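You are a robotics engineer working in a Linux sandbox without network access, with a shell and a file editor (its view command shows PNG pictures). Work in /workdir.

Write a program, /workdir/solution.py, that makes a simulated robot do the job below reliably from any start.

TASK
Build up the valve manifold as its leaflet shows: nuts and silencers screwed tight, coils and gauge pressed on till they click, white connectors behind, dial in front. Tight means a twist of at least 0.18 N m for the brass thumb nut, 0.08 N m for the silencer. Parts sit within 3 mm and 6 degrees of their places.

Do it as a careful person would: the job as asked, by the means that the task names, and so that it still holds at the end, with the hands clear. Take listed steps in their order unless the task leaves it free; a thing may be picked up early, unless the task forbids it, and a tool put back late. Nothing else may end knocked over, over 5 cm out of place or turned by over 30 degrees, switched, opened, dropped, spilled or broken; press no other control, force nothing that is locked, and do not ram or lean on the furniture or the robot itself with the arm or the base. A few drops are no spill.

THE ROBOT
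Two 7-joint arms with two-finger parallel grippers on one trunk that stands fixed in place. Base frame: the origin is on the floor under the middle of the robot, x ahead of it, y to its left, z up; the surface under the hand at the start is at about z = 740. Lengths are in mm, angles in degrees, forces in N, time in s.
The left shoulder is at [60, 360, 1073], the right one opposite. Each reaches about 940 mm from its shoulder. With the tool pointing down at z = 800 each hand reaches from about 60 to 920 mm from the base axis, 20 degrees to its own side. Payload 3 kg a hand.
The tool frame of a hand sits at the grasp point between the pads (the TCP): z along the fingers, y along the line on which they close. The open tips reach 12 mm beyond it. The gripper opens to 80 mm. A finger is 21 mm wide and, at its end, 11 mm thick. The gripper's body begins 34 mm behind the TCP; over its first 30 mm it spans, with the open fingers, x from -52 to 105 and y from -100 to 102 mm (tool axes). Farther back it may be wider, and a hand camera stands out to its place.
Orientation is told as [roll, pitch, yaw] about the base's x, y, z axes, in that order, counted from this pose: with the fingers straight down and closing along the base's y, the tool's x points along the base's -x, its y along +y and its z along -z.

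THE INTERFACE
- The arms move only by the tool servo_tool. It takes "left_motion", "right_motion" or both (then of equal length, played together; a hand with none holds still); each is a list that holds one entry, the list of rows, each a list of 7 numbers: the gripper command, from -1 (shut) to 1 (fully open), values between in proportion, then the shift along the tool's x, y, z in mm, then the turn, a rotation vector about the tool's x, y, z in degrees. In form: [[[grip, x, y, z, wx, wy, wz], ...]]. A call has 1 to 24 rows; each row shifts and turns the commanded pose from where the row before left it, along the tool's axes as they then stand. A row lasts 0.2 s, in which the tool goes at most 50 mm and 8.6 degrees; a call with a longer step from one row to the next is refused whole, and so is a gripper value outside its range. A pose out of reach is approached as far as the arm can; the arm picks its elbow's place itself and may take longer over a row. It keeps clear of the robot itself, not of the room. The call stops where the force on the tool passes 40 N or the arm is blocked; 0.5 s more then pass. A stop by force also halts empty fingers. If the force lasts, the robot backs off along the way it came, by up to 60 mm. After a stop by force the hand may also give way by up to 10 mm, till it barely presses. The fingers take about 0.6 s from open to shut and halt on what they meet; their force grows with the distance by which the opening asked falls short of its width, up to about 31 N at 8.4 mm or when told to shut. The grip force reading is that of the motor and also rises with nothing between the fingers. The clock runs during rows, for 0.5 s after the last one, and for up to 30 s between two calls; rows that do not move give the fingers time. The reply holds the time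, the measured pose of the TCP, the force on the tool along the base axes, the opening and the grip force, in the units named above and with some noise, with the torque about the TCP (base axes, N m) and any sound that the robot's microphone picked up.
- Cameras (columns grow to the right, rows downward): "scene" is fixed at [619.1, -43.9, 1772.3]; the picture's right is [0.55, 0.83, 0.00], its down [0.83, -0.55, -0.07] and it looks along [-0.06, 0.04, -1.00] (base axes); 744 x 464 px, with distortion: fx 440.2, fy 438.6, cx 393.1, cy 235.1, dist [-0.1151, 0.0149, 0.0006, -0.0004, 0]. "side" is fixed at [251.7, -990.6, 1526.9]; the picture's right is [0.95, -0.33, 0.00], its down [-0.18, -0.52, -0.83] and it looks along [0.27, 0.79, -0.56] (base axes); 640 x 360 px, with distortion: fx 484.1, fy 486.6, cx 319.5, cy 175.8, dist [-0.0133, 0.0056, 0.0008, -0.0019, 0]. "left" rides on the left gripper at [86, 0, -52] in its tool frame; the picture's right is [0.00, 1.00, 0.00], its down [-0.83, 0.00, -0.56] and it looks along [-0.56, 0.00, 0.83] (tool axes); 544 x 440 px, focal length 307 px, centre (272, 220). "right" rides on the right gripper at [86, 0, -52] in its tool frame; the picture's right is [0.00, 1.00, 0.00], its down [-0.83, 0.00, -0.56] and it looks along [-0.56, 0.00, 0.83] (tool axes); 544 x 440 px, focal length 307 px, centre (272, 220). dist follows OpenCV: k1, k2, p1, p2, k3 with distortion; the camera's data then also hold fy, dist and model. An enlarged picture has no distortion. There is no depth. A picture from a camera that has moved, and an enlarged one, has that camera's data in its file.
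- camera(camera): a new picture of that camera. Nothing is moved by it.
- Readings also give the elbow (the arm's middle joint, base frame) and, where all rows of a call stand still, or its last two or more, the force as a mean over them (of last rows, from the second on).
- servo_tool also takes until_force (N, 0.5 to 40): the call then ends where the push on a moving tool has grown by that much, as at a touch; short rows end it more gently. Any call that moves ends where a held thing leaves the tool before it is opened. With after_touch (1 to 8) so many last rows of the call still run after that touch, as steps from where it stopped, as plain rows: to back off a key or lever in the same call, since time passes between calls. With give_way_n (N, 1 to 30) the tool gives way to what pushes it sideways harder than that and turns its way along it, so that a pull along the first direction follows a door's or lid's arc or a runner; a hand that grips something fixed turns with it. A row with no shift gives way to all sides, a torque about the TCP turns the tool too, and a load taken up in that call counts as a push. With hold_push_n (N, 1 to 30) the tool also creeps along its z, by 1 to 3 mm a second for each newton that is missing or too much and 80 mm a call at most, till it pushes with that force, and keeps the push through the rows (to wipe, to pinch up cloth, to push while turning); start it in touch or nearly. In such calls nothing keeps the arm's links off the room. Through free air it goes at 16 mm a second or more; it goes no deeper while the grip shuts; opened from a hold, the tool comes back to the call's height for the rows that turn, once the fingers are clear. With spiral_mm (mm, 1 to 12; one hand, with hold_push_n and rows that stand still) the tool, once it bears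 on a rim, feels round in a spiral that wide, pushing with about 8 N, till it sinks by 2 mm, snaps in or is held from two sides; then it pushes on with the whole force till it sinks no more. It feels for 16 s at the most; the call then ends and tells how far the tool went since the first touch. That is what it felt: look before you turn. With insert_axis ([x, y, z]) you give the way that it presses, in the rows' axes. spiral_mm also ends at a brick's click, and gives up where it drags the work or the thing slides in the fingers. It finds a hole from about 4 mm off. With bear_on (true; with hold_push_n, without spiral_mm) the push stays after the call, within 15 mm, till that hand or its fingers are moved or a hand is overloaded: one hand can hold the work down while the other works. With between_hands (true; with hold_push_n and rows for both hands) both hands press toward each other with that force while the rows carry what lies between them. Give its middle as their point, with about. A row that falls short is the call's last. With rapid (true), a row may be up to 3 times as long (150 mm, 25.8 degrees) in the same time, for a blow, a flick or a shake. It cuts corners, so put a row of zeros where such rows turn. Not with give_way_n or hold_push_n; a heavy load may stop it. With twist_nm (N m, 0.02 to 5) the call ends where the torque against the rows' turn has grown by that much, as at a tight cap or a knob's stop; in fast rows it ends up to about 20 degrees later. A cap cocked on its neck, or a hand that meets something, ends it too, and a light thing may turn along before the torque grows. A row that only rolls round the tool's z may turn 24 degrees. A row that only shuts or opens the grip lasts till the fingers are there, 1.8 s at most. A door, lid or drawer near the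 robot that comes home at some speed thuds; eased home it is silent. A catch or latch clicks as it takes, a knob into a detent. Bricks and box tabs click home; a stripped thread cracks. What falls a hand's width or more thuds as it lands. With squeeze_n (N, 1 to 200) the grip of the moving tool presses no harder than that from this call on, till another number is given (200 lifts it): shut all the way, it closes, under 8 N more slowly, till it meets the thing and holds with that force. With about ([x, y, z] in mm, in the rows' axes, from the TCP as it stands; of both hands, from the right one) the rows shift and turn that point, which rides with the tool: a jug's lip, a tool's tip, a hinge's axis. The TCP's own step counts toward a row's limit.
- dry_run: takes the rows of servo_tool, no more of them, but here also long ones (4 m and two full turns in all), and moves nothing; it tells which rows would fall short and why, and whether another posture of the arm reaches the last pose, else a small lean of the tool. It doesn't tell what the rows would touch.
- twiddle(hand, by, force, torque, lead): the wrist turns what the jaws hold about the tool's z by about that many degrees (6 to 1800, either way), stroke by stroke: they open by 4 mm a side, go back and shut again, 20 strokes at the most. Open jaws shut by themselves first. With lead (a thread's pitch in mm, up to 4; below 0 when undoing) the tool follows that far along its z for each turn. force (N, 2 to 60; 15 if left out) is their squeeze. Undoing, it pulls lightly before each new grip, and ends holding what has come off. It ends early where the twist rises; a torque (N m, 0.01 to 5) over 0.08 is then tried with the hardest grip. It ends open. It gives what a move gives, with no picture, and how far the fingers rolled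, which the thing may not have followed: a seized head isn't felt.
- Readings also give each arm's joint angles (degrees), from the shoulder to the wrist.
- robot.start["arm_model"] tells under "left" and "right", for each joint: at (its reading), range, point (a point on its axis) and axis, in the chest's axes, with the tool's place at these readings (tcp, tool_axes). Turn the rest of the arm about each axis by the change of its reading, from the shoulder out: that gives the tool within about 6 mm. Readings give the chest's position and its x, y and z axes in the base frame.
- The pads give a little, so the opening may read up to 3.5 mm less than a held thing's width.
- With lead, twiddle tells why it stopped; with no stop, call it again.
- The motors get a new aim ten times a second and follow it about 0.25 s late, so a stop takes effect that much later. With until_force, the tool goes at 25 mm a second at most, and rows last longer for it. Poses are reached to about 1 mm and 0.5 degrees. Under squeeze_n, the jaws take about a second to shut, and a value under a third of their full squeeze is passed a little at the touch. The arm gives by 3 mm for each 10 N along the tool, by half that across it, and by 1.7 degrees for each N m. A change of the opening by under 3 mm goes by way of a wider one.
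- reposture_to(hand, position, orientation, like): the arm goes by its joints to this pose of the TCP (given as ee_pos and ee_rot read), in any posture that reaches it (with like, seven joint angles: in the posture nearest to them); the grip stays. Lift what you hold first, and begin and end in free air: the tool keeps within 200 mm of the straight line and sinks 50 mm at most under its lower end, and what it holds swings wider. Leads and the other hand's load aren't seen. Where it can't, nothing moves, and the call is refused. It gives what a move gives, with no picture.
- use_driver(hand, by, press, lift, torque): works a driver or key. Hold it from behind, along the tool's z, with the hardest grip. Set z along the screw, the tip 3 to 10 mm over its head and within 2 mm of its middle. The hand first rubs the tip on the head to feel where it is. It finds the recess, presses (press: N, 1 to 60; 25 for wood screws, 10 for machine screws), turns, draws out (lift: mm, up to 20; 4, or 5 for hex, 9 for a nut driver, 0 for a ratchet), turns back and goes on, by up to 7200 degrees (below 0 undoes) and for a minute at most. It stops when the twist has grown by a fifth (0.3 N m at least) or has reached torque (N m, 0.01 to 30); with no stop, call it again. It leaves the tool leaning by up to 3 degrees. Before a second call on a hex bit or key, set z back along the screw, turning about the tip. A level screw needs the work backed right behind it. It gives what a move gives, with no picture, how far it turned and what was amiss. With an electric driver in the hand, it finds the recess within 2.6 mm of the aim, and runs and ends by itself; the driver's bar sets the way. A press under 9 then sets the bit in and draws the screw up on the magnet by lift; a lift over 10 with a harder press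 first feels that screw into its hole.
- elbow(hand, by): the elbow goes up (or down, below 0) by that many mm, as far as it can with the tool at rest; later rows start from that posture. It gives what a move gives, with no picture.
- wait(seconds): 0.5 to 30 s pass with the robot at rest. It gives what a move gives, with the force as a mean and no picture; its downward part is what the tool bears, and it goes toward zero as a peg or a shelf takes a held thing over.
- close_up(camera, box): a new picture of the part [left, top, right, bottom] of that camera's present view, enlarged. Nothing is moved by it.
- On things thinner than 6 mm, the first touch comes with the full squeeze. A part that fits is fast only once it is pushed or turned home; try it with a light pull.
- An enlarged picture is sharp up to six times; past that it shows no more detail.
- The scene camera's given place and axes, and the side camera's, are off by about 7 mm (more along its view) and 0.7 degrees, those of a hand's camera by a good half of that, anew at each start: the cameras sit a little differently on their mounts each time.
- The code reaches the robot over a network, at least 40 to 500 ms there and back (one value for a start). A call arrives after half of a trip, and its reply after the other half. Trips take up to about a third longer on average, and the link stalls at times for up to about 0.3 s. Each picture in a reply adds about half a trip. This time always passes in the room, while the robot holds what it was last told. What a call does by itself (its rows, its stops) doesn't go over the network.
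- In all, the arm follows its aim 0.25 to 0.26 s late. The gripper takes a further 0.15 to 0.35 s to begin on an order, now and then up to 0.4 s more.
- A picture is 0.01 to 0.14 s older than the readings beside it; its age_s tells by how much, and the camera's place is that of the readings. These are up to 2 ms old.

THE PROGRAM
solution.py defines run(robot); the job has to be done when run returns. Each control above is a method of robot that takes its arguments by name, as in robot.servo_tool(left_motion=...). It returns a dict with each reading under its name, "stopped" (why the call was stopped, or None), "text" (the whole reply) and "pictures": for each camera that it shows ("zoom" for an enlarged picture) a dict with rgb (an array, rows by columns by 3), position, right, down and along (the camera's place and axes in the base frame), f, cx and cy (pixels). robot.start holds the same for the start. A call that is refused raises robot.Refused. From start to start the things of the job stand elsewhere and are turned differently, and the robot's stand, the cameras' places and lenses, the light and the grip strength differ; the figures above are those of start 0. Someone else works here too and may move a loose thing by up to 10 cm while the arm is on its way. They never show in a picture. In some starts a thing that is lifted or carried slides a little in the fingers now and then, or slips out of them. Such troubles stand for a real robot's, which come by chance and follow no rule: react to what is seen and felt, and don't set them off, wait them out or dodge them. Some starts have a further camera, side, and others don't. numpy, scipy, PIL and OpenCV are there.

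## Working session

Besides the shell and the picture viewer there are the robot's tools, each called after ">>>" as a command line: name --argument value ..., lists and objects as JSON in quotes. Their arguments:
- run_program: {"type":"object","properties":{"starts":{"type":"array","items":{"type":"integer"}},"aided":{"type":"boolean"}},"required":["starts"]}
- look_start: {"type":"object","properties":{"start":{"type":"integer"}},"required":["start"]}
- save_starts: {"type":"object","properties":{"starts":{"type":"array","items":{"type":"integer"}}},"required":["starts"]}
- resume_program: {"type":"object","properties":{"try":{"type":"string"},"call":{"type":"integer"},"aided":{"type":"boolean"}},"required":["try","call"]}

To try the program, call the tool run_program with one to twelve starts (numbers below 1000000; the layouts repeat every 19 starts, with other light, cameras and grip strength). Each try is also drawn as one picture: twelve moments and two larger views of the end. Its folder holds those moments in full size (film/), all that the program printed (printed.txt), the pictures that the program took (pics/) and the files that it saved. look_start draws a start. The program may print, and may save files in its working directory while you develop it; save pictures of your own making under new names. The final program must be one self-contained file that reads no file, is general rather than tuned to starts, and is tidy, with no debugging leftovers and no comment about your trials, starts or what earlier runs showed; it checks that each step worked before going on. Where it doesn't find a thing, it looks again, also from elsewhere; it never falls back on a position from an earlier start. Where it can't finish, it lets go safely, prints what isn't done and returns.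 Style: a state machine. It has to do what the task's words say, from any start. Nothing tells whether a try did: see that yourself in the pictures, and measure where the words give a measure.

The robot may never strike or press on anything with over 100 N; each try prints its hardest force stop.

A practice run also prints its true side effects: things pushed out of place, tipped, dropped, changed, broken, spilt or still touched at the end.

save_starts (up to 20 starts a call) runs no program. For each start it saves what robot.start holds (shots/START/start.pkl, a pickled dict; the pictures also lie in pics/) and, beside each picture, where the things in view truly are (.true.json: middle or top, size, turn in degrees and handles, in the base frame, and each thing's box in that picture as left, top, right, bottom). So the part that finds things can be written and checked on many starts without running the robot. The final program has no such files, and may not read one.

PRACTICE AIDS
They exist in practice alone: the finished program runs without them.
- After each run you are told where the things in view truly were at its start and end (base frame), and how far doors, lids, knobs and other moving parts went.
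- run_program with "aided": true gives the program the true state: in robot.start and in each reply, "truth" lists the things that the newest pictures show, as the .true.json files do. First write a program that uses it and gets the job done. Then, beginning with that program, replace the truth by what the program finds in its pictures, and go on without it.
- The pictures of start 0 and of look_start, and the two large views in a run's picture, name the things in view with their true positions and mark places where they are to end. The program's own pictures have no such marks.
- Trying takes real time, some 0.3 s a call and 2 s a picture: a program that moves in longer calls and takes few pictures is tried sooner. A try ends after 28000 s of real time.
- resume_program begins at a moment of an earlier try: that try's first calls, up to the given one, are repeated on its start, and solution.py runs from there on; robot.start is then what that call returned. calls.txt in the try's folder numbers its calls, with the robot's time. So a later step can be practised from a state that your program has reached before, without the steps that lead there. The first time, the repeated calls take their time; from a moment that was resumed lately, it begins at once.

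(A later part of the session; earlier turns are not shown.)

```bash
cd /workdir; cat src/10_base.py src/60_hand.py
```

```text
"""Builds up the valve manifold as its leaflet shows.

Lengths are in mm, angles in degrees, forces in N. A pose is a 4 x 4 matrix in the
base frame unless its name says otherwise.
"""
import collections
import copy
import dataclasses
import functools
import itertools
import math
import re

import cv2
import numpy as np
from scipy.optimize import least_squares
from scipy.spatial.transform import Rotation


class Trouble(Exception):
    """A step did not go as planned."""


class OutOfReach(Trouble):
    """An arm can't take its hand where it should go."""


# ---------------------------------------------------------------- poses

def vec(*values):
    return np.array(values, float)


def unit(v):
    return v / np.maximum(np.linalg.norm(v, axis=-1, keepdims=True), 1e-9)


def shift(x=0.0, y=0.0, z=0.0):
    pose = np.eye(4)
    pose[:3, 3] = x, y, z
    return pose


def turn(x=0.0, y=0.0, z=0.0):
    """The pose of a rotation vector."""
    pose = np.eye(4)
    pose[:3, :3] = cv2.Rodrigues(np.radians(vec(x, y, z)))[0]
    return pose


def inverse(pose):
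    result = np.eye(4)
    result[:3, :3] = pose[:3, :3].T
    result[:3, 3] = -pose[:3, 3] @ pose[:3, :3]
    return result


def apply(pose, points):
    return np.asarray(points, float) @ pose[:3, :3].T + pose[:3, 3]


def rotation_vector(pose):
    return np.degrees(Rotation.from_matrix(pose[:3, :3]).as_rotvec())


def placed(pose, position):
    """The same orientation at another position."""
    result = pose.copy()
    result[:3, 3] = position
    return result


def blend(start, end, share):
    """The pose that share of the way from one pose to another."""
    change = inverse(start) @ end
    return start @ shift(*share * change[:3, 3]) @ turn(*share * rotation_vector(change))


def swing(start, end):
    """The shortest rotation vector that takes one direction into another."""
    axis = np.cross(start, end)
    return unit(axis) * math.degrees(math.atan2(np.linalg.norm(axis), np.dot(start, end)))


def angle_between(a, b):
    return math.degrees(math.acos(np.clip(unit(a) @ unit(b), -1, 1)))


def heading(direction):
    return math.degrees(math.atan2(direction[1], direction[0]))


def distance(a, b):
    return float(np.linalg.norm(a[:3, 3] - b[:3, 3]))


def twist(a, b):
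    return float(np.linalg.norm(rotation_vector(inverse(a) @ b)))


UP = vec(0, 0, 1)
DOWN = turn(y=180)


def tool_down(yaw=0.0, pitch=0.0):
    """A hand pointing down; a positive pitch makes its camera look down more steeply."""
    return turn(z=yaw) @ turn(y=pitch) @ DOWN


# ---------------------------------------------------------------- hands

SAFE_Z = 845.0
TIP, PAD_HALF, WIDE_OPEN = 12.0, 10.5, 80.0
# A finger is thin from its tip to the knuckle, and thick behind that.
THIN, THICK, KNUCKLE = 11.8, 22.4, -4.0
BODY_BOXES = np.array([[(-30, 30), (-102, 102), (-110, -33)], [(-52, -28), (-16, 16), (-82, -44)],
                       [(70, 108), (-16, 16), (-85, -47)], [(30, 75), (-8, 8), (-112, -66)],
                       [(-72, 72), (-72, 72), (-150, -112)], [(-50, 50), (-50, 50), (-300, -105)]], float)
BODY_BALLS, BALL_RADIUS = np.array([(0, -55, -72.0), (0, 55, -79.5)]), 50.0
BODY_POINTS = np.concatenate([box(*sides).skin(25) for sides in BODY_BOXES])
NO_LOAD = np.zeros((0, 3))
# The share of a hand's miss that is taken for drift of its aim; the rest is the joints' coarseness.
DRIFT_GAIN = 0.3


def finger_points(opening):
    half = opening / 2
    return np.array([(x, sign * y, z) for x in (-PAD_HALF, PAD_HALF) for sign in (-1, 1)
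                     for y, z in ((half, TIP), (half + THIN, TIP), (half + THICK, KNUCKLE))])


class Hand:
    """One arm with its gripper and camera."""

    def __init__(self, robot, side):
        self.robot, self.side = robot, side
        self.outward = 1 if side == "left" else -1
        self.shoulder = np.array(robot.start["chest position"]) + robot.start["arm_model"][side]["point"][0]
        self.balls = BODY_BALLS * (1, self.outward, 1)
        self.park = placed(tool_down(), (450, 400 * self.outward, 1000))
        self.lens, self.sounds, self.load = Lens(), "", NO_LOAD
        self.shunned = []   # poses that have failed, each with how far around it others are likely to fail too
        self.read(robot.start)
        self.aim, self.grip, self.first_joints = self.pose.copy(), WIDE_OPEN, self.joints

    def read(self, reply):
        self.pose = shift(*reply[self.side + "_ee_pos"])
        angles = Rotation.from_euler("xyz", reply[self.side + "_ee_rot"], degrees=True)
        self.pose[:3, :3] = angles.as_matrix() @ DOWN[:3, :3]
        self.opening = reply[self.side + "_gripper_width"]
        self.joints = [float(angle) for angle in reply[self.side + "_joint angles"]]
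        self.torque = reply[self.side + "_wrist_torque"][2]
        self.stopped = reply.get("stopped")
        self.sounds += "".join(re.findall(r"^heard:.*", reply["text"], re.MULTILINE))

    def lean_and_roll(self, pose):
        """An orientation as a lean from straight down and a yaw, and the middle of the wrist's range of yaws."""
        lean = swing(-UP, pose[:3, 2])
        yaw = heading(-(turn(*-lean) @ pose)[:3, 0])
        middle = heading(pose[:3, 3] - self.shoulder) - 45 * self.outward
        return lean, (yaw - middle + 180) % 360 - 180 + middle, middle

    def across(self, pose):
        """How far the hand or its wrist lies over on the other arm's side."""
        return (-self.outward * apply(pose, [(0, 0, 0), (0, 0, -150)])[:, 1]).max()

    def reaches(self, pose):
        _, yaw, middle = self.lean_and_roll(pose)
        wrist = apply(inverse(pose @ shift(z=-210)), self.shoulder)
        stretch = math.hypot(math.hypot(wrist[0], wrist[1]) - 88, wrist[2])
        return stretch < 708 and abs(yaw - middle) < 152 and self.across(pose) < 300

    def outline(self, pose):
        """Points on the hand, its open fingers and what it carries."""
        return apply(pose, np.concatenate([BODY_POINTS, finger_points(WIDE_OPEN), self.load]))

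    def raised(self, pose):
        """The pose, lifted if need be till the hand and its load clear all the parts."""
        return shift(z=max(SAFE_Z - self.outline(pose)[:, 2].min(), 0)) @ pose

    def facing(self, point, away, orientation):
        """The pose in which the camera has the point in its middle, that far away."""
        camera = placed(orientation, 0) @ self.lens.mount
        return placed(orientation, point - away * camera[:3, 2] - camera[:3, 3])

    def path(self, poses, step, angle=7.5, ease=False):
        """Poses in short steps from the present aim through the given ones; with ease, the last grow shorter."""
        for start, end in zip([self.aim, *poses], poses):
            (lean0, yaw0, _), (lean1, yaw1, _) = self.lean_and_roll(start), self.lean_and_roll(end)
            turning = np.linalg.norm(lean1 - lean0) + abs(yaw1 - yaw0)
            count = math.ceil(max(distance(start, end) / step, turning / angle, 0.5))
            shares = np.arange(1, count + 1.0)
            if ease and end is poses[-1]:
                shares = np.r_[shares[:-1], count - vec(0.45, 0.15, 0.03, 0)]
            for share in shares / count:
                yield placed(turn(*(lean0 + share * (lean1 - lean0))) @ tool_down(yaw0 + share * (yaw1 - yaw0)),
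                             start[:3, 3] + share * (end - start)[:3, 3])

    def row(self, *change):
        return [float(value) for value in (2 * self.grip / WIDE_OPEN - 1, *(change or [0] * 6))]

    def rows(self, path):
        poses = [self.aim, *path]
        changes = [inverse(start) @ end for start, end in zip(poses, poses[1:])]
        return [self.row(*change[:3, 3], *rotation_vector(change)) for change in changes]

    def play(self, rows, **options):
        """Runs rows of any number; tells whether they were stopped."""
        for first in range(0, len(rows), 24):
            batch = rows[first:first + 24]
            reply = self.robot.servo_tool(**{self.side + "_motion": [batch]}, **options)
            self.read(reply)
            for row in batch:
                self.aim = self.aim @ shift(*row[1:4]) @ turn(*row[4:])
            if self.stopped or "out of reach" in reply["text"]:
                self.aim = self.pose.copy()
            if self.stopped:
                break
        if len(self.load) and "left the tool" in (self.stopped or ""):
            raise Trouble("the part slipped out of the fingers")
        return bool(self.stopped)

    def can_follow(self, poses):
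        rows = self.rows(self.path(poses, 250, 70))
        return "short" not in self.robot.dry_run(**{self.side + "_motion": [rows]})["text"]

    def move(self, *poses, step=40.0):
        """Goes through these poses in free air and comes to rest at the last."""
        goal = poses[-1]
        if not self.play(self.rows(self.path(poses, step, ease=True)) + [self.row()] * 2) and distance(self.pose, goal) < 40:
            self.aim = blend(self.aim, self.pose, DRIFT_GAIN)
            self.settle(goal, 1.8)
        if self.stopped or distance(self.pose, goal) > 5 or twist(self.pose, goal) > 3:
            raise OutOfReach(f"the {self.side} hand did not get to {goal[:3, 3].round()}")

    def is_wound_up(self):
        """Whether the arm's free joints have crept toward their ends."""
        return max(abs(self.joints[0]), abs(self.joints[2])) > (35 if distance(self.aim, self.park) < 10 else 100)

    def reposture(self):
        """Takes the parked arm back to the posture that it began with."""
        self.read(self.robot.reposture_to(hand=self.side, position=self.park[:3, 3].tolist(),
                                          orientation=[0, 0, 0], like=self.first_joints))
        self.aim = self.pose.copy()

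    def settle(self, goal, tolerance=1.1):
        """Takes out what is left between the hand and a pose close by."""
        for _ in range(3):
            if self.stopped or max(distance(self.pose, goal), 2 * twist(self.pose, goal)) < tolerance:
                break
            self.aim = blend(self.aim, self.pose, 0.5)
            self.feel(goal, 8, 4)

    def feel(self, goal, force, step):
        """Creeps toward a pose; tells whether the hand met something on the way."""
        start, line = self.aim, (goal - self.aim)[:3, 3]
        if not self.play(self.rows(self.path([goal], step)) + [self.row()], until_force=force):
            self.aim = blend(self.aim, self.pose, DRIFT_GAIN)
        elif "row's line" in self.stopped:
            self.aim = blend(start, goal, np.clip((self.pose - start)[:3, 3] @ line / (line @ line + 1e-6), 0, 1))
        return bool(self.stopped)

    def rub(self, offsets, push):
        """Goes through level offsets from the present aim while pushing straight down."""
        path = [shift(*offset[:2]) @ self.aim for offset in offsets]
        downward = [float(value) for value in -self.aim[2, :3]]
        if not self.play(self.rows(path), hold_push_n=push, insert_axis=downward):
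            self.aim[2, 3] = self.pose[2, 3]

    def roll(self, angle, **options):
        """Turns about the tool's z, clockwise from behind; tells whether that was stopped."""
        count = math.ceil(abs(angle) / 20 + 1e-6)
        return self.play([self.row(0, 0, 0, 0, 0, angle / count)] * count, **options)

    def mean_torque(self):
        readings = []
        for _ in range(4):
            self.play([self.row()] * 2)
            readings.append(self.torque)
        return np.mean(readings)

    def set_grip(self, opening, **options):
        self.grip = min(opening, WIDE_OPEN)
        self.play([self.row()] * 3, **options)

    def holds(self, width, slack=0.0):
        """With slack the part was taken askew: it may be held wider, or have flipped flat between the pads."""
        return max(0 if slack else width - 3.5, 0.8) < self.opening < width + 1.5 + slack

    def look(self, point=None, span=None):
        """A picture; with a point, enlarged so that it shows span mm around it."""
        if point is None:
            picture = self.robot.camera(camera=self.side)["pictures"][self.side]
        else:
            local = apply(inverse(self.pose @ self.lens.mount), point)
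            size = PICTURE_SIZE * np.clip(span * FOCAL / local[2] / PICTURE_SIZE[1], 1 / 6, 0.98)
            corner = np.clip((PICTURE_SIZE - size) / 2 + FOCAL * local[:2] / local[2], 0, PICTURE_SIZE - size)
            edges = [int(value) for value in (*corner, *(corner + size))]
            picture = self.robot.close_up(camera=self.side, box=edges)["pictures"]["zoom"]
        axes = np.stack([picture[name] for name in ("right", "down", "along")], axis=1)
        tool = np.eye(4)
        tool[:3, :3] = Rotation.from_matrix(axes @ CAMERA_IN_TOOL[:3, :3].T).as_matrix()
        tool[:3, 3] = picture["position"] - apply(tool, CAMERA_IN_TOOL[:3, 3])
        return View(self.lens, tool, self.opening, picture)


# ---------------------------------------------------------------- routes and viewpoints

def leaflet_room(scene, hand, pose, points):
    return min(scene.leaflet_gap(points), scene.leaflet_gap(apply(pose, hand.balls)) - BALL_RADIUS)


def is_clear(scene, hand, pose, margin):
    """Whether the hand reaches a pose, above the parts and off the leaflet."""
    points = hand.outline(pose)
    return hand.reaches(pose) and points[:, 2].min() > SAFE_Z - 8 and leaflet_room(scene, hand, pose, points) > margin


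def route(scene, hand, goal):
    """Waypoints from one raised pose to another."""
    ends = [leaflet_room(scene, hand, pose, hand.outline(pose)) for pose in (hand.aim, goal)]
    margin = min(20, min(ends) - 1)
    for back, rise in ((0, 0), (0, 30), (45, 0), (45, 40), (100, 50), (170, 80)):
        detour = shift(-back, 0, rise)
        way = [detour @ hand.aim, detour @ goal, goal] if back or rise else [goal]
        if all(is_clear(scene, hand, pose, margin) for pose in list(hand.path(way, 30, 12))[1:-1]):
            return way
    raise OutOfReach(f"no way for the {hand.side} hand to {goal[:3, 3].round()}")


def viewpoint(scene, hand, points, others, taken, away):
    """A pose from which the hand's camera sees most of the points, and otherwise than from the poses taken."""
    centre, options = points.mean(axis=0), []
    sights = [(pose @ hand.lens.mount)[:3, 3] - centre for pose in taken]
    near_yaw = hand.lean_and_roll(taken[0] if taken else hand.aim)[1]
    for yaw, pitch in itertools.product(range(-150, 151, 30), (-22, 0, 22)):
        pose = hand.raised(hand.facing(centre, away, tool_down(yaw, pitch)))
        if is_clear(scene, hand, pose, 20):
            view = View(hand.lens, pose, WIDE_OPEN)
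            apart = min((angle_between(view.camera[:3, 3] - centre, sight) for sight in sights), default=90)
            turning = abs(hand.lean_and_roll(pose)[1] - near_yaw)
            options.append((2.5 * ramp(apart, 38, 10) - 3 * in_sight(view, points, others).mean()
                            + 3 * ramp(hand.across(pose), 170, 240) + turning / 250 + abs(pitch) / 100 + RANDOM.uniform(0, 0.15), pose))
    if not options:
        raise OutOfReach(f"the {hand.side} hand can't look at {centre.round()}")
    return min(options, key=lambda option: option[0])[1]
```

```bash
cd /workdir; cat src/65_plan.py
```

```text
# ---------------------------------------------------------------- choosing grasps

BACK = 45.0
RELEASE = 3.6
MOST_LEAN = 56.0
MOST_TILT, EASY_LEAN = 20.0, 22.0
SHUNNED_COST, MOVE_COST = 5.0, 3.0
PAD_POINTS = plane_grid(np.linspace(-9.6, 9.6, 13), np.arange(-2.75, TIP, 0.5)).reshape(-1, 3)[:, [0, 2, 1]]


def body_gap(hand, local):
    """How far points, given in the tool's axes, stay from the hand's body as it comes along its z."""
    x, y, z = local[local[:, 2] < -12].T.copy()
    boxes = [np.max([left - x, x - right, near - y, y - far, z - front], axis=0)
             for (left, right), (near, far), (_, front) in BODY_BOXES]
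    balls = [np.sqrt((x - a) ** 2 + (y - b) ** 2 + np.maximum(z - c, 0) ** 2) - BALL_RADIUS for a, b, c in hand.balls]
    return np.min(boxes + balls, initial=10.0)


def finger_gap(local, width, opening):
    """The same for the room that the fingers need to shut on that width; their tips may just touch."""
    x, y, z = abs(local[:, 0]), abs(local[:, 1]), local[:, 2]
    inside = np.maximum(x - PAD_HALF, width / 2 - y)
    tips = np.maximum(y - opening / 2 - THIN, 2 * (z - TIP + 1.3))
    links = np.maximum(y - opening / 2 - THICK, z - KNUCKLE)
    return np.maximum(inside, np.minimum(tips, links)).min(initial=20.0)


def lean_of(pose):
    return angle_between(pose[:3, 2], -UP)


def table_room(hand, pose):
    heights = [(BODY_POINTS @ pose[2, :3]).min(), (hand.balls @ pose[2, :3]).min() - BALL_RADIUS]
    return min(heights) + pose[2, 3] - TABLE_Z


def hand_cost(scene, hand, pose, cloud, width, opening, margin=0.3):
    """How awkward a pose is for a hand; infinite where it doesn't reach or would touch something."""
    back, fingers, room = pose @ shift(z=-BACK), apply(pose, finger_points(opening)), table_room(hand, pose)
    if lean_of(pose) > MOST_LEAN or room < 2 - scene.leeway or fingers[:, 2].min() < TABLE_Z - 0.6 or not hand.reaches(pose):
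        return math.inf
    local = apply(inverse(pose), cloud)
    tight = finger_gap(local, width, opening)
    if tight < margin - scene.leeway:
        return math.inf
    room, body = min(room, body_gap(hand, local)), apply(pose, BODY_POINTS)
    if room < 1 - scene.leeway or not hand.reaches(back):
        return math.inf
    aloof = min(leaflet_room(scene, hand, pose, body) - 3, scene.leaflet_gap(fingers) + 2.5,
                leaflet_room(scene, hand, back, apply(back, BODY_POINTS)) - 3)
    if aloof < 2 - scene.leeway:
        return math.inf
    room = min(room, aloof)
    _, yaw, middle = hand.lean_and_roll(pose)
    low = body[body[:, 2] < TABLE_Z + 125]
    trespass = abs(apply(inverse(scene.manifold), low)[:, 1]).max(initial=0) - 340
    across = hand.across(pose)
    shunned = sum(ramp(twist(pose, other), 30, 10) for other, radius in hand.shunned if distance(pose, other) < radius)
    return (4 * ramp(tight, 3, 0.6) ** 2 + 1.5 * ramp(room, 8, 1) + max(0.6 - min(tight, room), 0)
            + (lean_of(pose) / 25) ** 2
            + 0.5 * (abs(yaw - middle - 45 * hand.outward) / 120) ** 2
            + 3 * ramp(trespass, 0, 100) + ramp(across, 0, 400) + 8 * ramp(across, 190, 240) + SHUNNED_COST * shunned)


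@dataclasses.dataclass
class Grasp:
    pose: np.ndarray        # of the tool, in the part's frame
    contact: np.ndarray     # the middle of where the pads touch, in the tool's frame
    width: float
    opening: float
    cost: float
    slack: float = 0.0      # how much wider the part may be held, when it stays askew


# For each way to shut on a part: the direction in the part's frame, the width there,
# the points to aim at, and how far the fingertips may pass them.
ON_Y, ON_X, ON_Z = np.eye(4), turn(z=90), turn(x=90)
BODY_HOLDS = [(ON_Y, 20, [(x, 0, 12) for x in (-4, 0, -10, 6, -17, 14)], (0, -3.5, 5, 9.5)),
              (ON_X, 56, [(0, y, 12) for y in (0, -5, 5)], (0, -3.5, 5, 9.5)),
              (ON_Z, 24, [(x, 0, 12) for x in (-3, -10, -17)], (0, -3.5, 5))]
HOLDS = {
    "gasket": [(ON_Y, 20, [(x, 0, 1) for x in (0, 6, 12, 18, 23)], (1, 2.5, 4.5)),
               (ON_X, 56, [(0, y, 1) for y in (0, 2.5, 5, 7.5, 10)], (1, 2.5, 4.5)),
               (ON_Z, 2, [(x, 0, 1) for x in (0, 10, 20)], (2, -3))],
    "blue valve": BODY_HOLDS, "yellow valve": BODY_HOLDS, "red valve": BODY_HOLDS, "block": BODY_HOLDS,
    "bar": [(ON_X, 18, [(0, y, 4) for y in (0, 8, 16, 22, 30, 45, 60, 75, 88)], (3, 1)),
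            (ON_Z, 8, [(0, y, 4) for y in (0, 16, 45)], (-1,))],
    "nut": [(ON_Y, 25.4, [(0, 0, 10)], (7.5, 4))],
    "coil": [(ON_Y, 22, [(x, 0, 12) for x in (0, -4, 4)], (0, -3.5, 5, 9.5)),
             (ON_X, 29.7, [(3.85, y, 12) for y in (0, -4, 4, -8, 8)], (1, -2, 6)),
             (ON_Z, 24, [(x, 0, 12) for x in (0, -4, 4)], (0, -3.5, 5))],
    "silencer": [(ON_Y, 21.8, [(0, 0, z) for z in (22, 16)], (6, 1, 10)), (ON_Z, 42, [(0, 0, 13)], (9, 6))],
    "gauge": [(ON_X, 20, [(0, 0, 30.3)], (4, -2, -8))]
    + [(turn(x=angle), 40, [(x, 0, 30.3) for x in (0, 3, -3, 6, -6)], (8, 4)) for angle in (0, -12, 12, -24, 24)],
}


@functools.cache
def grasps(kind):
    """All the grasps whose pads get a fair hold of the part."""
    shape, found = SHAPES[kind], []
    for closing, width, points, depths in HOLDS[kind]:
        family = []
        for point, depth, pitch in itertools.product(points, depths, np.arange(-180, 180, 7.5)):
            slant = math.radians((pitch + 45) % 90 - 45)
            ahead = (depth - PAD_HALF * abs(math.sin(slant))) / math.cos(slant) - TIP
            pose = shift(*point) @ closing @ tool_down(0, pitch) @ shift(z=ahead)
            touched = [shape.gap(apply(pose, PAD_POINTS + (0, sign * (width / 2 - 0.7), 0))) < 0 for sign in (-1, 1)]
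            pressed = PAD_POINTS[touched[0] & touched[1]]
            if len(pressed) > 3 and finger_gap(apply(inverse(pose), shape.hull), width + 3, width + 10) > 0.5:
                family.append((pose, len(pressed), pressed.mean(axis=0)))
        most = np.percentile([count for _, count, _ in family], 90)
        for (pose, count, contact), flip in itertools.product(family, HALF_TURNS):
            view = View(Lens(), pose @ flip, width)
            lever = np.linalg.norm((apply(pose, contact) - shape.centre)[:2])
            cost = (4 * max(1 - count / most, 0) ** 2 + min((lever / 18) ** 2, lever / 14) + 0.9 * (width > 29)
                    + 2 * (not view.covers(view.project(shape.corners), 15).any()))
            if count > 0.1 * most:
                found += [Grasp(pose @ flip, apply(flip, contact), width, width + 2 * play, cost + extra)
                          for play, extra in ((5, 0), (2, 1))]
    return found


@functools.cache
def rough_grasps(kind):
    """Grasps that are askew to a flat part, so that it may turn as the fingers shut."""
    shape, found = SHAPES[kind], []
    for closing, width, points, _ in HOLDS[kind][:-1]:
        sides = apply(inverse(shift(*shape.centre) @ closing), shape.hull)[:, 1]
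        for point, depth, yaw, roll, pitch in itertools.product(points, (2, 5, 9), range(-30, 31, 15),
                                                                range(-16, 17, 8), range(-180, 180, 15)):
            pose = shift(*point) @ closing @ turn(z=yaw) @ turn(x=roll) @ tool_down(0, pitch) @ shift(z=depth - TIP)
            x, y, z = apply(inverse(pose), shape.hull).T
            is_padded, passed = (abs(x) < PAD_HALF - 1) & (z < TIP - 1), y[(abs(x) < PAD_HALF + 2) & (z < TIP + 2)]
            count = min((is_padded & (sign * sides > width / 2 - 0.1)).sum() for sign in (-1, 1))
            if count > 8 and (yaw or roll):
                span, cost = np.ptp(passed), 3 * ramp(count, 25, 8) + (yaw / 25) ** 2 + (roll / 15) ** 2
                pose = pose @ shift(y=passed.min() + span / 2)
                found += [Grasp(pose @ flip, TIP * UP, width, span + 5, cost, max(span - width, 1)) for flip in HALF_TURNS]
    return found


def free_yaws(scene, hands, part, position, width, opening):
    """The hand that can turn farthest while it points down at the part, and its first and last yaw."""
    cloud, options = scene.cloud(position, part), []
    for margin, limit in ((2.2, SHUNNED_COST), (0.3, math.inf)):
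        for hand in hands:
            yaws = hand.lean_and_roll(placed(DOWN, position))[2] + np.arange(140, -141, -10)
            costs = {yaw: hand_cost(scene, hand, placed(tool_down(yaw), position), cloud, width, opening, margin)
                     for yaw in yaws}
            for is_free, span in itertools.groupby(yaws, lambda yaw: costs[yaw] < limit):
                span = list(span)
                if is_free and len(span) > 3:
                    options.append((len(span) + 3 * hand.outward * np.sign(position[1]), hand, span[0], span[-1]))
        if options:
            return max(options, key=lambda option: option[0])[1:]
    raise Trouble(f"no room to work on the {part.kind}")


# ---------------------------------------------------------------- choosing what to move

LIFTS = np.r_[0.5:6:0.5, 6:14:1.5, 16:50:4]


@dataclasses.dataclass
class Plan:
    """Which hand takes a part how, and to which seat."""

    hand: Hand
    part: Part
    grasp: Grasp
    start: np.ndarray       # the part's pose, and the same at the seat, turned to suit the grasp
    target: np.ndarray
    seat: Seat
    way_out: np.ndarray
    cost: float

    @property
    def pick(self):
        return self.start @ self.grasp.pose

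    @property
    def put(self):
        return self.target @ self.grasp.pose


def lying_over(scene, shape, pose, *without):
    """The loose parts that a shape would meet if it were lifted straight up from that pose."""
    skin, found = apply(pose, shape.skin), []
    for other in scene.loose():
        if other not in without and np.linalg.norm((other.centre - skin.mean(0))[:2]) < shape.radius + other.shape.radius:
            local, upward = apply(inverse(other.pose), skin), other.pose[2, :3]
            below = local[(other.shape.gap(local) > -0.5) | (not without)]
            if sum((other.shape.gap(below + lift * upward) < -0.8).sum() > 2 for lift in LIFTS) > 0:
                found.append(other)
    return found


def way_out_of(scene, part):
    """The shortest sideways step after which nothing fixed is over the part, or None."""
    skin, loose = apply(part.pose, part.shape.skin), scene.loose() + [part]
    skin = skin[scene.gaps(skin, *loose) > -0.7]
    steps = [vec(0, 0, 0)]
    if not scene.floors(part.shape, part.pose):
        steps += [apply(turn(z=angle), (length, 0, 1.5)) for length in (6, 12) for angle in range(0, 360, 45)]
    for step in steps:
        stops = [step / 2, step] + [step + UP * lift for lift in LIFTS[3::3]]
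        if all(scene.gaps(skin + stop, *loose).min() > -0.8 for stop in stops):
            return step
    return None if len(steps) > 1 else steps[0]


def tilted(shape, pose, grasp):
    """A pose on the table, tilted so that the hand need lean less, though not so far that the part would tip over."""
    tool = pose @ grasp.pose
    if lean_of(tool) <= EASY_LEAN:
        return pose
    axis = unit(swing(tool[:3, 2], -UP))
    corners = apply(pose, shape.corners) - apply(pose, shape.solids[0].centre)
    feet = corners[corners[:, 2] < corners[:, 2].min() + 0.5]
    tipping = math.degrees(math.atan2((feet @ np.cross(axis, UP)).max(), -feet[0, 2]))
    angle = min(lean_of(tool) - EASY_LEAN, 0.6 * tipping, MOST_TILT)
    return shape.resting(turn(*axis * max(angle, 0)) @ pose, apply(pose, shape.centre))


class Planner:
    """Finds the least awkward way to bring a part to one of some seats, from wherever it may lie."""

    def __init__(self, scene, hands, part, seats, is_rough=False):
        self.scene, self.hands, self.part, self.seats, self.turns = scene, hands, part, seats, twins(part.kind)
        self.grasps = rough_grasps(part.kind) if is_rough else grasps(part.kind)
        self.axes = np.array([grasp.pose[:3, 2] for grasp in self.grasps])
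        self.clouds = [scene.cloud(seat.pose[:3, 3], part) for seat in seats]
        bounds = [seat.cost + self.lean_costs(seat.pose, MOST_TILT * seat.is_on_table) for seat in seats]
        # For each hand, grasp and seat the least that it can cost there; the true cost once that is known.
        self.end_costs = {hand: np.reshape(bounds, (len(seats), len(self.grasps))).T.copy() for hand in hands}

    def lean_costs(self, pose, tilt=0):
        downward = np.max([-self.axes @ (pose @ twin)[2, :3] for twin in self.turns], axis=0)
        leans = np.degrees(np.arccos(downward.clip(-1, 1)))
        leans -= np.clip(leans - EASY_LEAN, 0, tilt)
        return np.where(leans < MOST_LEAN, (leans / 25) ** 2, math.inf)

    def ending(self, hand, k, j):
        """The cost of a grasp at a seat, and the part's best pose there."""
        grasp, seat, options = self.grasps[k], self.seats[j], []
        for twin in self.turns:
            target = tilted(self.part.shape, seat.pose @ twin, grasp) if seat.is_on_table else seat.pose @ twin
            pose = shift(z=seat.drop) @ target @ grasp.pose
            cost = hand_cost(self.scene, hand, pose, self.clouds[j], grasp.width, grasp.width + RELEASE)
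            options.append((seat.cost + cost, target))
        self.end_costs[hand][k, j], target = min(options, key=lambda option: option[0])
        return self.end_costs[hand][k, j], target

    def best(self, limit, slack=0.05):
        """The best plan under a limit of cost, or one within the slack of it; or None."""
        scene, part, best = self.scene, self.part, None
        way_out, near, own = way_out_of(scene, part), scene.cloud(part.centre, part), apply(part.pose, part.shape.skin)

        def pick_cost(hand, start, grasp):
            pose = start @ grasp.pose
            cost = hand_cost(scene, hand, pose, near, grasp.width, grasp.opening)
            return grasp.cost + cost if cost < math.inf and body_gap(hand, apply(inverse(pose), own)) > 1 else math.inf

        bounds = self.lean_costs(part.pose) + [grasp.cost for grasp in self.grasps]
        bounds = np.array([bounds + self.end_costs[hand].min(axis=1, initial=math.inf) for hand in self.hands])
        for h, k in zip(*np.unravel_index(np.argsort(bounds, axis=None), bounds.shape)):
            if bounds[h, k] > limit or way_out is None:
                break
            hand, grasp = self.hands[h], self.grasps[k]
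            ends = self.end_costs[hand][k]
            cost, start = min(((pick_cost(hand, part.pose @ twin, grasp), part.pose @ twin) for twin in self.turns),
                              key=lambda option: option[0])
            lifted = shift(*(way_out + 15 * UP)) @ start @ grasp.pose
            if cost + ends.min() > limit or hand_cost(scene, hand, lifted, near, grasp.width, grasp.width) == math.inf:
                continue
            for j in np.argsort(ends):
                if cost + ends[j] > limit:
                    break
                end_cost, target = self.ending(hand, k, j)
                if cost + end_cost < limit:
                    best = Plan(hand, part, grasp, start, target, self.seats[j], way_out, cost + end_cost)
                    limit = best.cost - slack
        return best

    def onward_cost(self, pose, limit=11):
        """How awkward it would be to go on, once the part has come to rest from that pose."""
        part, start, shape = self.part, self.part.pose, self.part.shape
        level = turn(*swing(pose[:3, 2], UP)) @ pose if shape.is_flat else righted(shape, pose)
        part.pose = pose if self.scene.floors(shape, pose) else shape.resting(level, apply(pose, shape.centre))
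        plan, part.pose = self.best(limit, 0.7), start
        return plan.cost if plan else math.inf


def best_plan(scene, hands, part, seats, limit=30.0, is_rough=False):
    return Planner(scene, hands, part, seats, is_rough).best(limit)


def cheapest_plan(scene, hands, parts, seat, limit):
    best = None
    for part in parts:
        best = best_plan(scene, hands, part, [seat], best.cost if best else limit) or best
    return best


def elbow_room(scene, part):
    """A function that tells how far points are from the other things, seen from above."""
    corner = scene.manifold @ shift(BENCH_FRONT - 10, -345, -MANIFOLD_HEIGHT)
    free = np.pad(np.ones((640, 380), np.uint8), 1)
    outlines = [apply(pose, solid.corners) for thing, pose in scene.things(part) for solid in thing.solids]
    for outline in outlines + [apply(scene.leaflet, LEAFLET.corners)]:
        corners = apply(inverse(corner), outline)[:, :2]
        cv2.fillConvexPoly(free, cv2.convexHull(corners.round().astype(np.int32)), 0)
    room = cv2.distanceTransform(free, cv2.DIST_L2, 3)
    return lambda points: sample(room, apply(inverse(corner), points)[..., :2])


def spare_seats(scene, part):
    """Seats for a part in each of its rests and headings, each at a roomy place of the table.

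    A flat part may also be let go as it leans now, and the gauge may wait upright in the last socket.
    """
    shape, room, seats = part.shape, elbow_room(scene, part), []
    places = apply(scene.manifold, plane_grid(np.arange(-70, 150, 8), np.arange(-246, 250, 8)).reshape(-1, 3))
    remote = np.linalg.norm(places - (part.centre + scene.manifold[:3, 3]) / 2, axis=1)
    rests = [rest for rest in shape.rests if rest[2] < 1 or not shape.has_stem]
    rests += [part.pose[2, :3]] * bool(shape.is_flat and abs(part.pose[2, 2]) < 0.995)
    for (rank, rest), yaw in itertools.product(enumerate(rests), range(0, 360, 45)):
        orientation = turn(z=yaw) @ turn(*swing(rest + 1e-6, UP))
        outline = apply(orientation, shape.skin[::5] - shape.centre)
        clearance = room(places[:, None] + outline).min(axis=1)
        best = (np.minimum(clearance, 45) - 0.03 * remote).argmax()
        if clearance[best] > 6:
            cost = 3 * (rank > 0) + 2 * ramp(clearance[best], 40, 6)
            pose = shape.resting(orientation, places[best])
            seats.append(Seat(part.kind, pose, entry=10, drop=7, caught=30, cost=cost, is_on_table=True))
    if part.kind == "gauge" and not scene.floors(shape, part.pose) & {scene.manifold[2, 3]}:
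        seats += [Seat(part.kind, scene.seats[-1].pose @ turn(z=yaw), entry=16, drop=1, caught=6) for yaw in (0, 90, -90)]
    return seats


def stopovers(scene, hands, part, spares, seats, limit=11):
    """The spare seats from which the part could go on to one of the others, with the cost of that; cheapest first."""
    planner = Planner(scene, hands, part, seats)
    costs = {spare: planner.onward_cost(spare.pose, limit) for spare in spares}
    return {spare: dataclasses.replace(spare, cost=MOVE_COST + costs[spare])
            for spare in sorted(spares, key=costs.get) if costs[spare] < math.inf}


def righting_plan(scene, hands, part, seat):
    """The first of as few moves as will bring a toppled part to its seat, or None."""
    spares, goals, latest = spare_seats(scene, part), [seat], []
    for limit in (11, 23, 35) if best_plan(scene, hands, part, spares + goals) else ():
        found = stopovers(scene, hands, part, spares, [seat] + latest[:10], limit)
        spares, latest = [spare for spare in spares if spare not in found], list(found.values())
        goals += latest
        plan = best_plan(scene, hands, part, goals, limit + 8)
        if plan:
            return plan
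    return None


def plan_aside(scene, hands, part, seats, limit):
    """The best plan with a square grasp, or for a flat part else that with a rough one."""
    plan = best_plan(scene, hands, part, seats, limit)
    return plan if plan or not part.shape.is_flat else best_plan(scene, hands, part, seats, limit, True)


def hindrances(scene, hands, part):
    """Yields the loose neighbours but for which the part could be set aside."""
    skin, seats = apply(part.pose, part.shape.skin), spare_seats(scene, part)
    gaps = {other: other.shape.gap(apply(inverse(other.pose), skin)).min() for other in scene.loose() if other is not part}
    for other in sorted(gaps, key=gaps.get):
        if gaps[other] < (130 if apply(other.pose, other.shape.corners)[:, 2].max() > TABLE_Z + 35 else 35):
            without = copy.copy(scene)
            without.parts = [kept for kept in scene.parts if kept is not other]
            if plan_aside(without, hands, part, seats, 15):
                yield other


@dataclasses.dataclass
class Slide:
    """Which hand sets its shut fingertips where on a part, and which way it draws the part."""

    hand: Hand
    part: Part
    pick: np.ndarray
    way: np.ndarray


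def fingertip_travel(part):
    """How far the fingertips go for each mm that the part follows them; rubber clings to the table."""
    return 1.4 if part.kind == "gasket" else 1.0


def fingertip_poses(scene, hands, part):
    """Some hands and poses, least awkward first, that put shut fingertips on a part's body."""
    body = part.shape.solids[0]
    points, areas = body.patches(max(6, body.radius / 7))
    points = apply(part.pose, points[unit(areas) @ part.pose[2, :3] > 0.85])
    if not len(points):
        return []
    own = apply(part.pose, part.shape.hull)
    cloud = np.concatenate([scene.cloud(part.centre, part), own[own[:, 2] > points[:, 2].max() + 3]])
    offsets = np.linalg.norm(points - points.mean(axis=0), axis=1) / body.radius
    tips, found = np.array(list(itertools.product((-PAD_HALF, 0, PAD_HALF), (-THIN, 0, THIN), [TIP]))), []
    for lean in (0, 12, 25):
        for side, yaw in itertools.product(range(0, 360 if lean else 1, 45), range(0, 360, 30)):
            orientation = turn(*apply(turn(z=side), (lean, 0, 0))) @ tool_down(yaw)
            corners = apply(orientation, tips)
            lowest = corners[corners[:, 2] < corners[:, 2].min() + 0.1].mean(axis=0)
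            for k, hand in itertools.product(np.flatnonzero(offsets < 0.8)[::2], hands):
                pose = placed(orientation, points[k] - lowest)
                cost = hand_cost(scene, hand, pose, cloud, 0, 0) + 3 * offsets[k]
                found += [(cost, hand, pose)] * bool(cost < 15)
        if len(found) > 60:
            break
    return [(hand, pose) for _, hand, pose in sorted(found, key=lambda option: option[0])[:60]]


def free_ways(scene, part):
    """Level ways, roomiest end first, along which the part can slide to where it lies flat on the table."""
    skin, room, found = apply(part.pose, part.shape.skin[::2]), elbow_room(scene, part), []
    skin = skin[scene.gaps(skin + UP, part) > 0] + UP
    for angle in range(0, 360, 15):
        direction = apply(turn(z=angle), (1, 0, 0))
        for length in range(5, 150, 5):
            way = length * direction
            x, y, _ = apply(inverse(scene.manifold), part.centre + way)
            if x < BENCH_FRONT + 32 or abs(y) > 310 or scene.gaps(skin + way, part).min() < 0:
                break
            clearance = room((skin + way)[None]).min()
            if length >= 15 and clearance > 1:
                found.append((min(clearance, 25) - length / 6, way))
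    return [way for _, way in sorted(found, key=lambda option: -option[0])]


def best_slide(scene, hands, part, seats=(), ways=None):
    """How to slide a part to a roomier place, from which it could go on to one of the seats; or None.

    A part that bears on the rack can drag it along, so that is a last resort, and done only a short way.
    """
    is_on_rack = scene.bears_on_rack(part)
    if scene.floors(part.shape, part.pose) or is_on_rack and (not scene.leeway or distance(scene.rack, scene.rack_home) > 10):
        return None
    poses, planner, options = fingertip_poses(scene, hands, part), Planner(scene, hands, part, seats), []
    for way in free_ways(scene, part) if ways is None else ways:
        if len(options) >= (14 if seats else 1) or not poses:
            break
        if any(np.linalg.norm(way - other) < 16 for _, other, _ in options):
            continue
        step = unit(way) * min(np.linalg.norm(way), 22 if is_on_rack else 45)
        stroke = step * fingertip_travel(part)
        cloud = scene.cloud(part.centre + stroke / 2, part)
        for hand, pose in poses:
            if all(hand_cost(scene, hand, shift(*share * stroke) @ pose, cloud, 0, 0) < 15 for share in (1, 0.67, 0.33)):
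                cost = planner.onward_cost(shift(*way) @ part.pose) if seats else 0
                options.append((cost + np.linalg.norm(way) / 20 + len(options) / 4, way, Slide(hand, part, pose, step)))
                break
    cost, _, slide = min(options, key=lambda option: option[0], default=(math.inf, None, None))
    return slide if cost < math.inf else None


def next_plan(scene, hands, seat):
    """The next move toward filling a seat: a part straight to it, or else something set aside first."""
    parts, intruders = scene.loose(seat.kind), lying_over(scene, SHAPES[seat.kind], seat.pose)
    covers = {part: [other for other in intruders if other is not part]
              + lying_over(scene, part.shape, part.pose, part) for part in parts}
    ready = [part for part in parts if not covers[part]]

    def asides(part):
        yield plan_aside(scene, hands, part, spare_seats(scene, part), 30)
        yield best_slide(scene, hands, part)

    def moves(part):
        if part.pose[2, 2] < 0.7 and not part.shape.is_flat:
            yield righting_plan(scene, hands, part, seat)
        else:
            stages = stopovers(scene, hands, part, spare_seats(scene, part), [seat])
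            stage = plan_aside(scene, hands, part, list(stages.values()), 23)
            yield best_plan(scene, hands, part, [seat], min(stage.cost, 15) if stage else 15) or stage

    def plans():
        yield cheapest_plan(scene, hands, ready, seat, 11)
        for cover in itertools.chain(*covers.values()):
            yield from asides(cover)
        if SHAPES[seat.kind].is_flat:
            yield from (best_slide(scene, hands, part, [seat]) for part in ready)
        for part in ready:
            yield from moves(part)
        if not SHAPES[seat.kind].is_flat:
            yield from (best_slide(scene, hands, part, [seat] + spare_seats(scene, part)) for part in ready)
        for part in ready:
            for other in hindrances(scene, hands, part):
                yield from asides(other)
        yield cheapest_plan(scene, hands, parts, seat, 30)
        for part in parts:
            skin = apply(part.pose, part.shape.skin)
            gaps = {other: other.shape.gap(apply(inverse(other.pose), skin)).min() for other in scene.loose()}
            for other in sorted(gaps, key=gaps.get):
                if other is not part and gaps[other] < 35:
                    yield from asides(other)
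        for part in parts:
            yield from asides(part)

    return next(filter(None, plans()), None)
```

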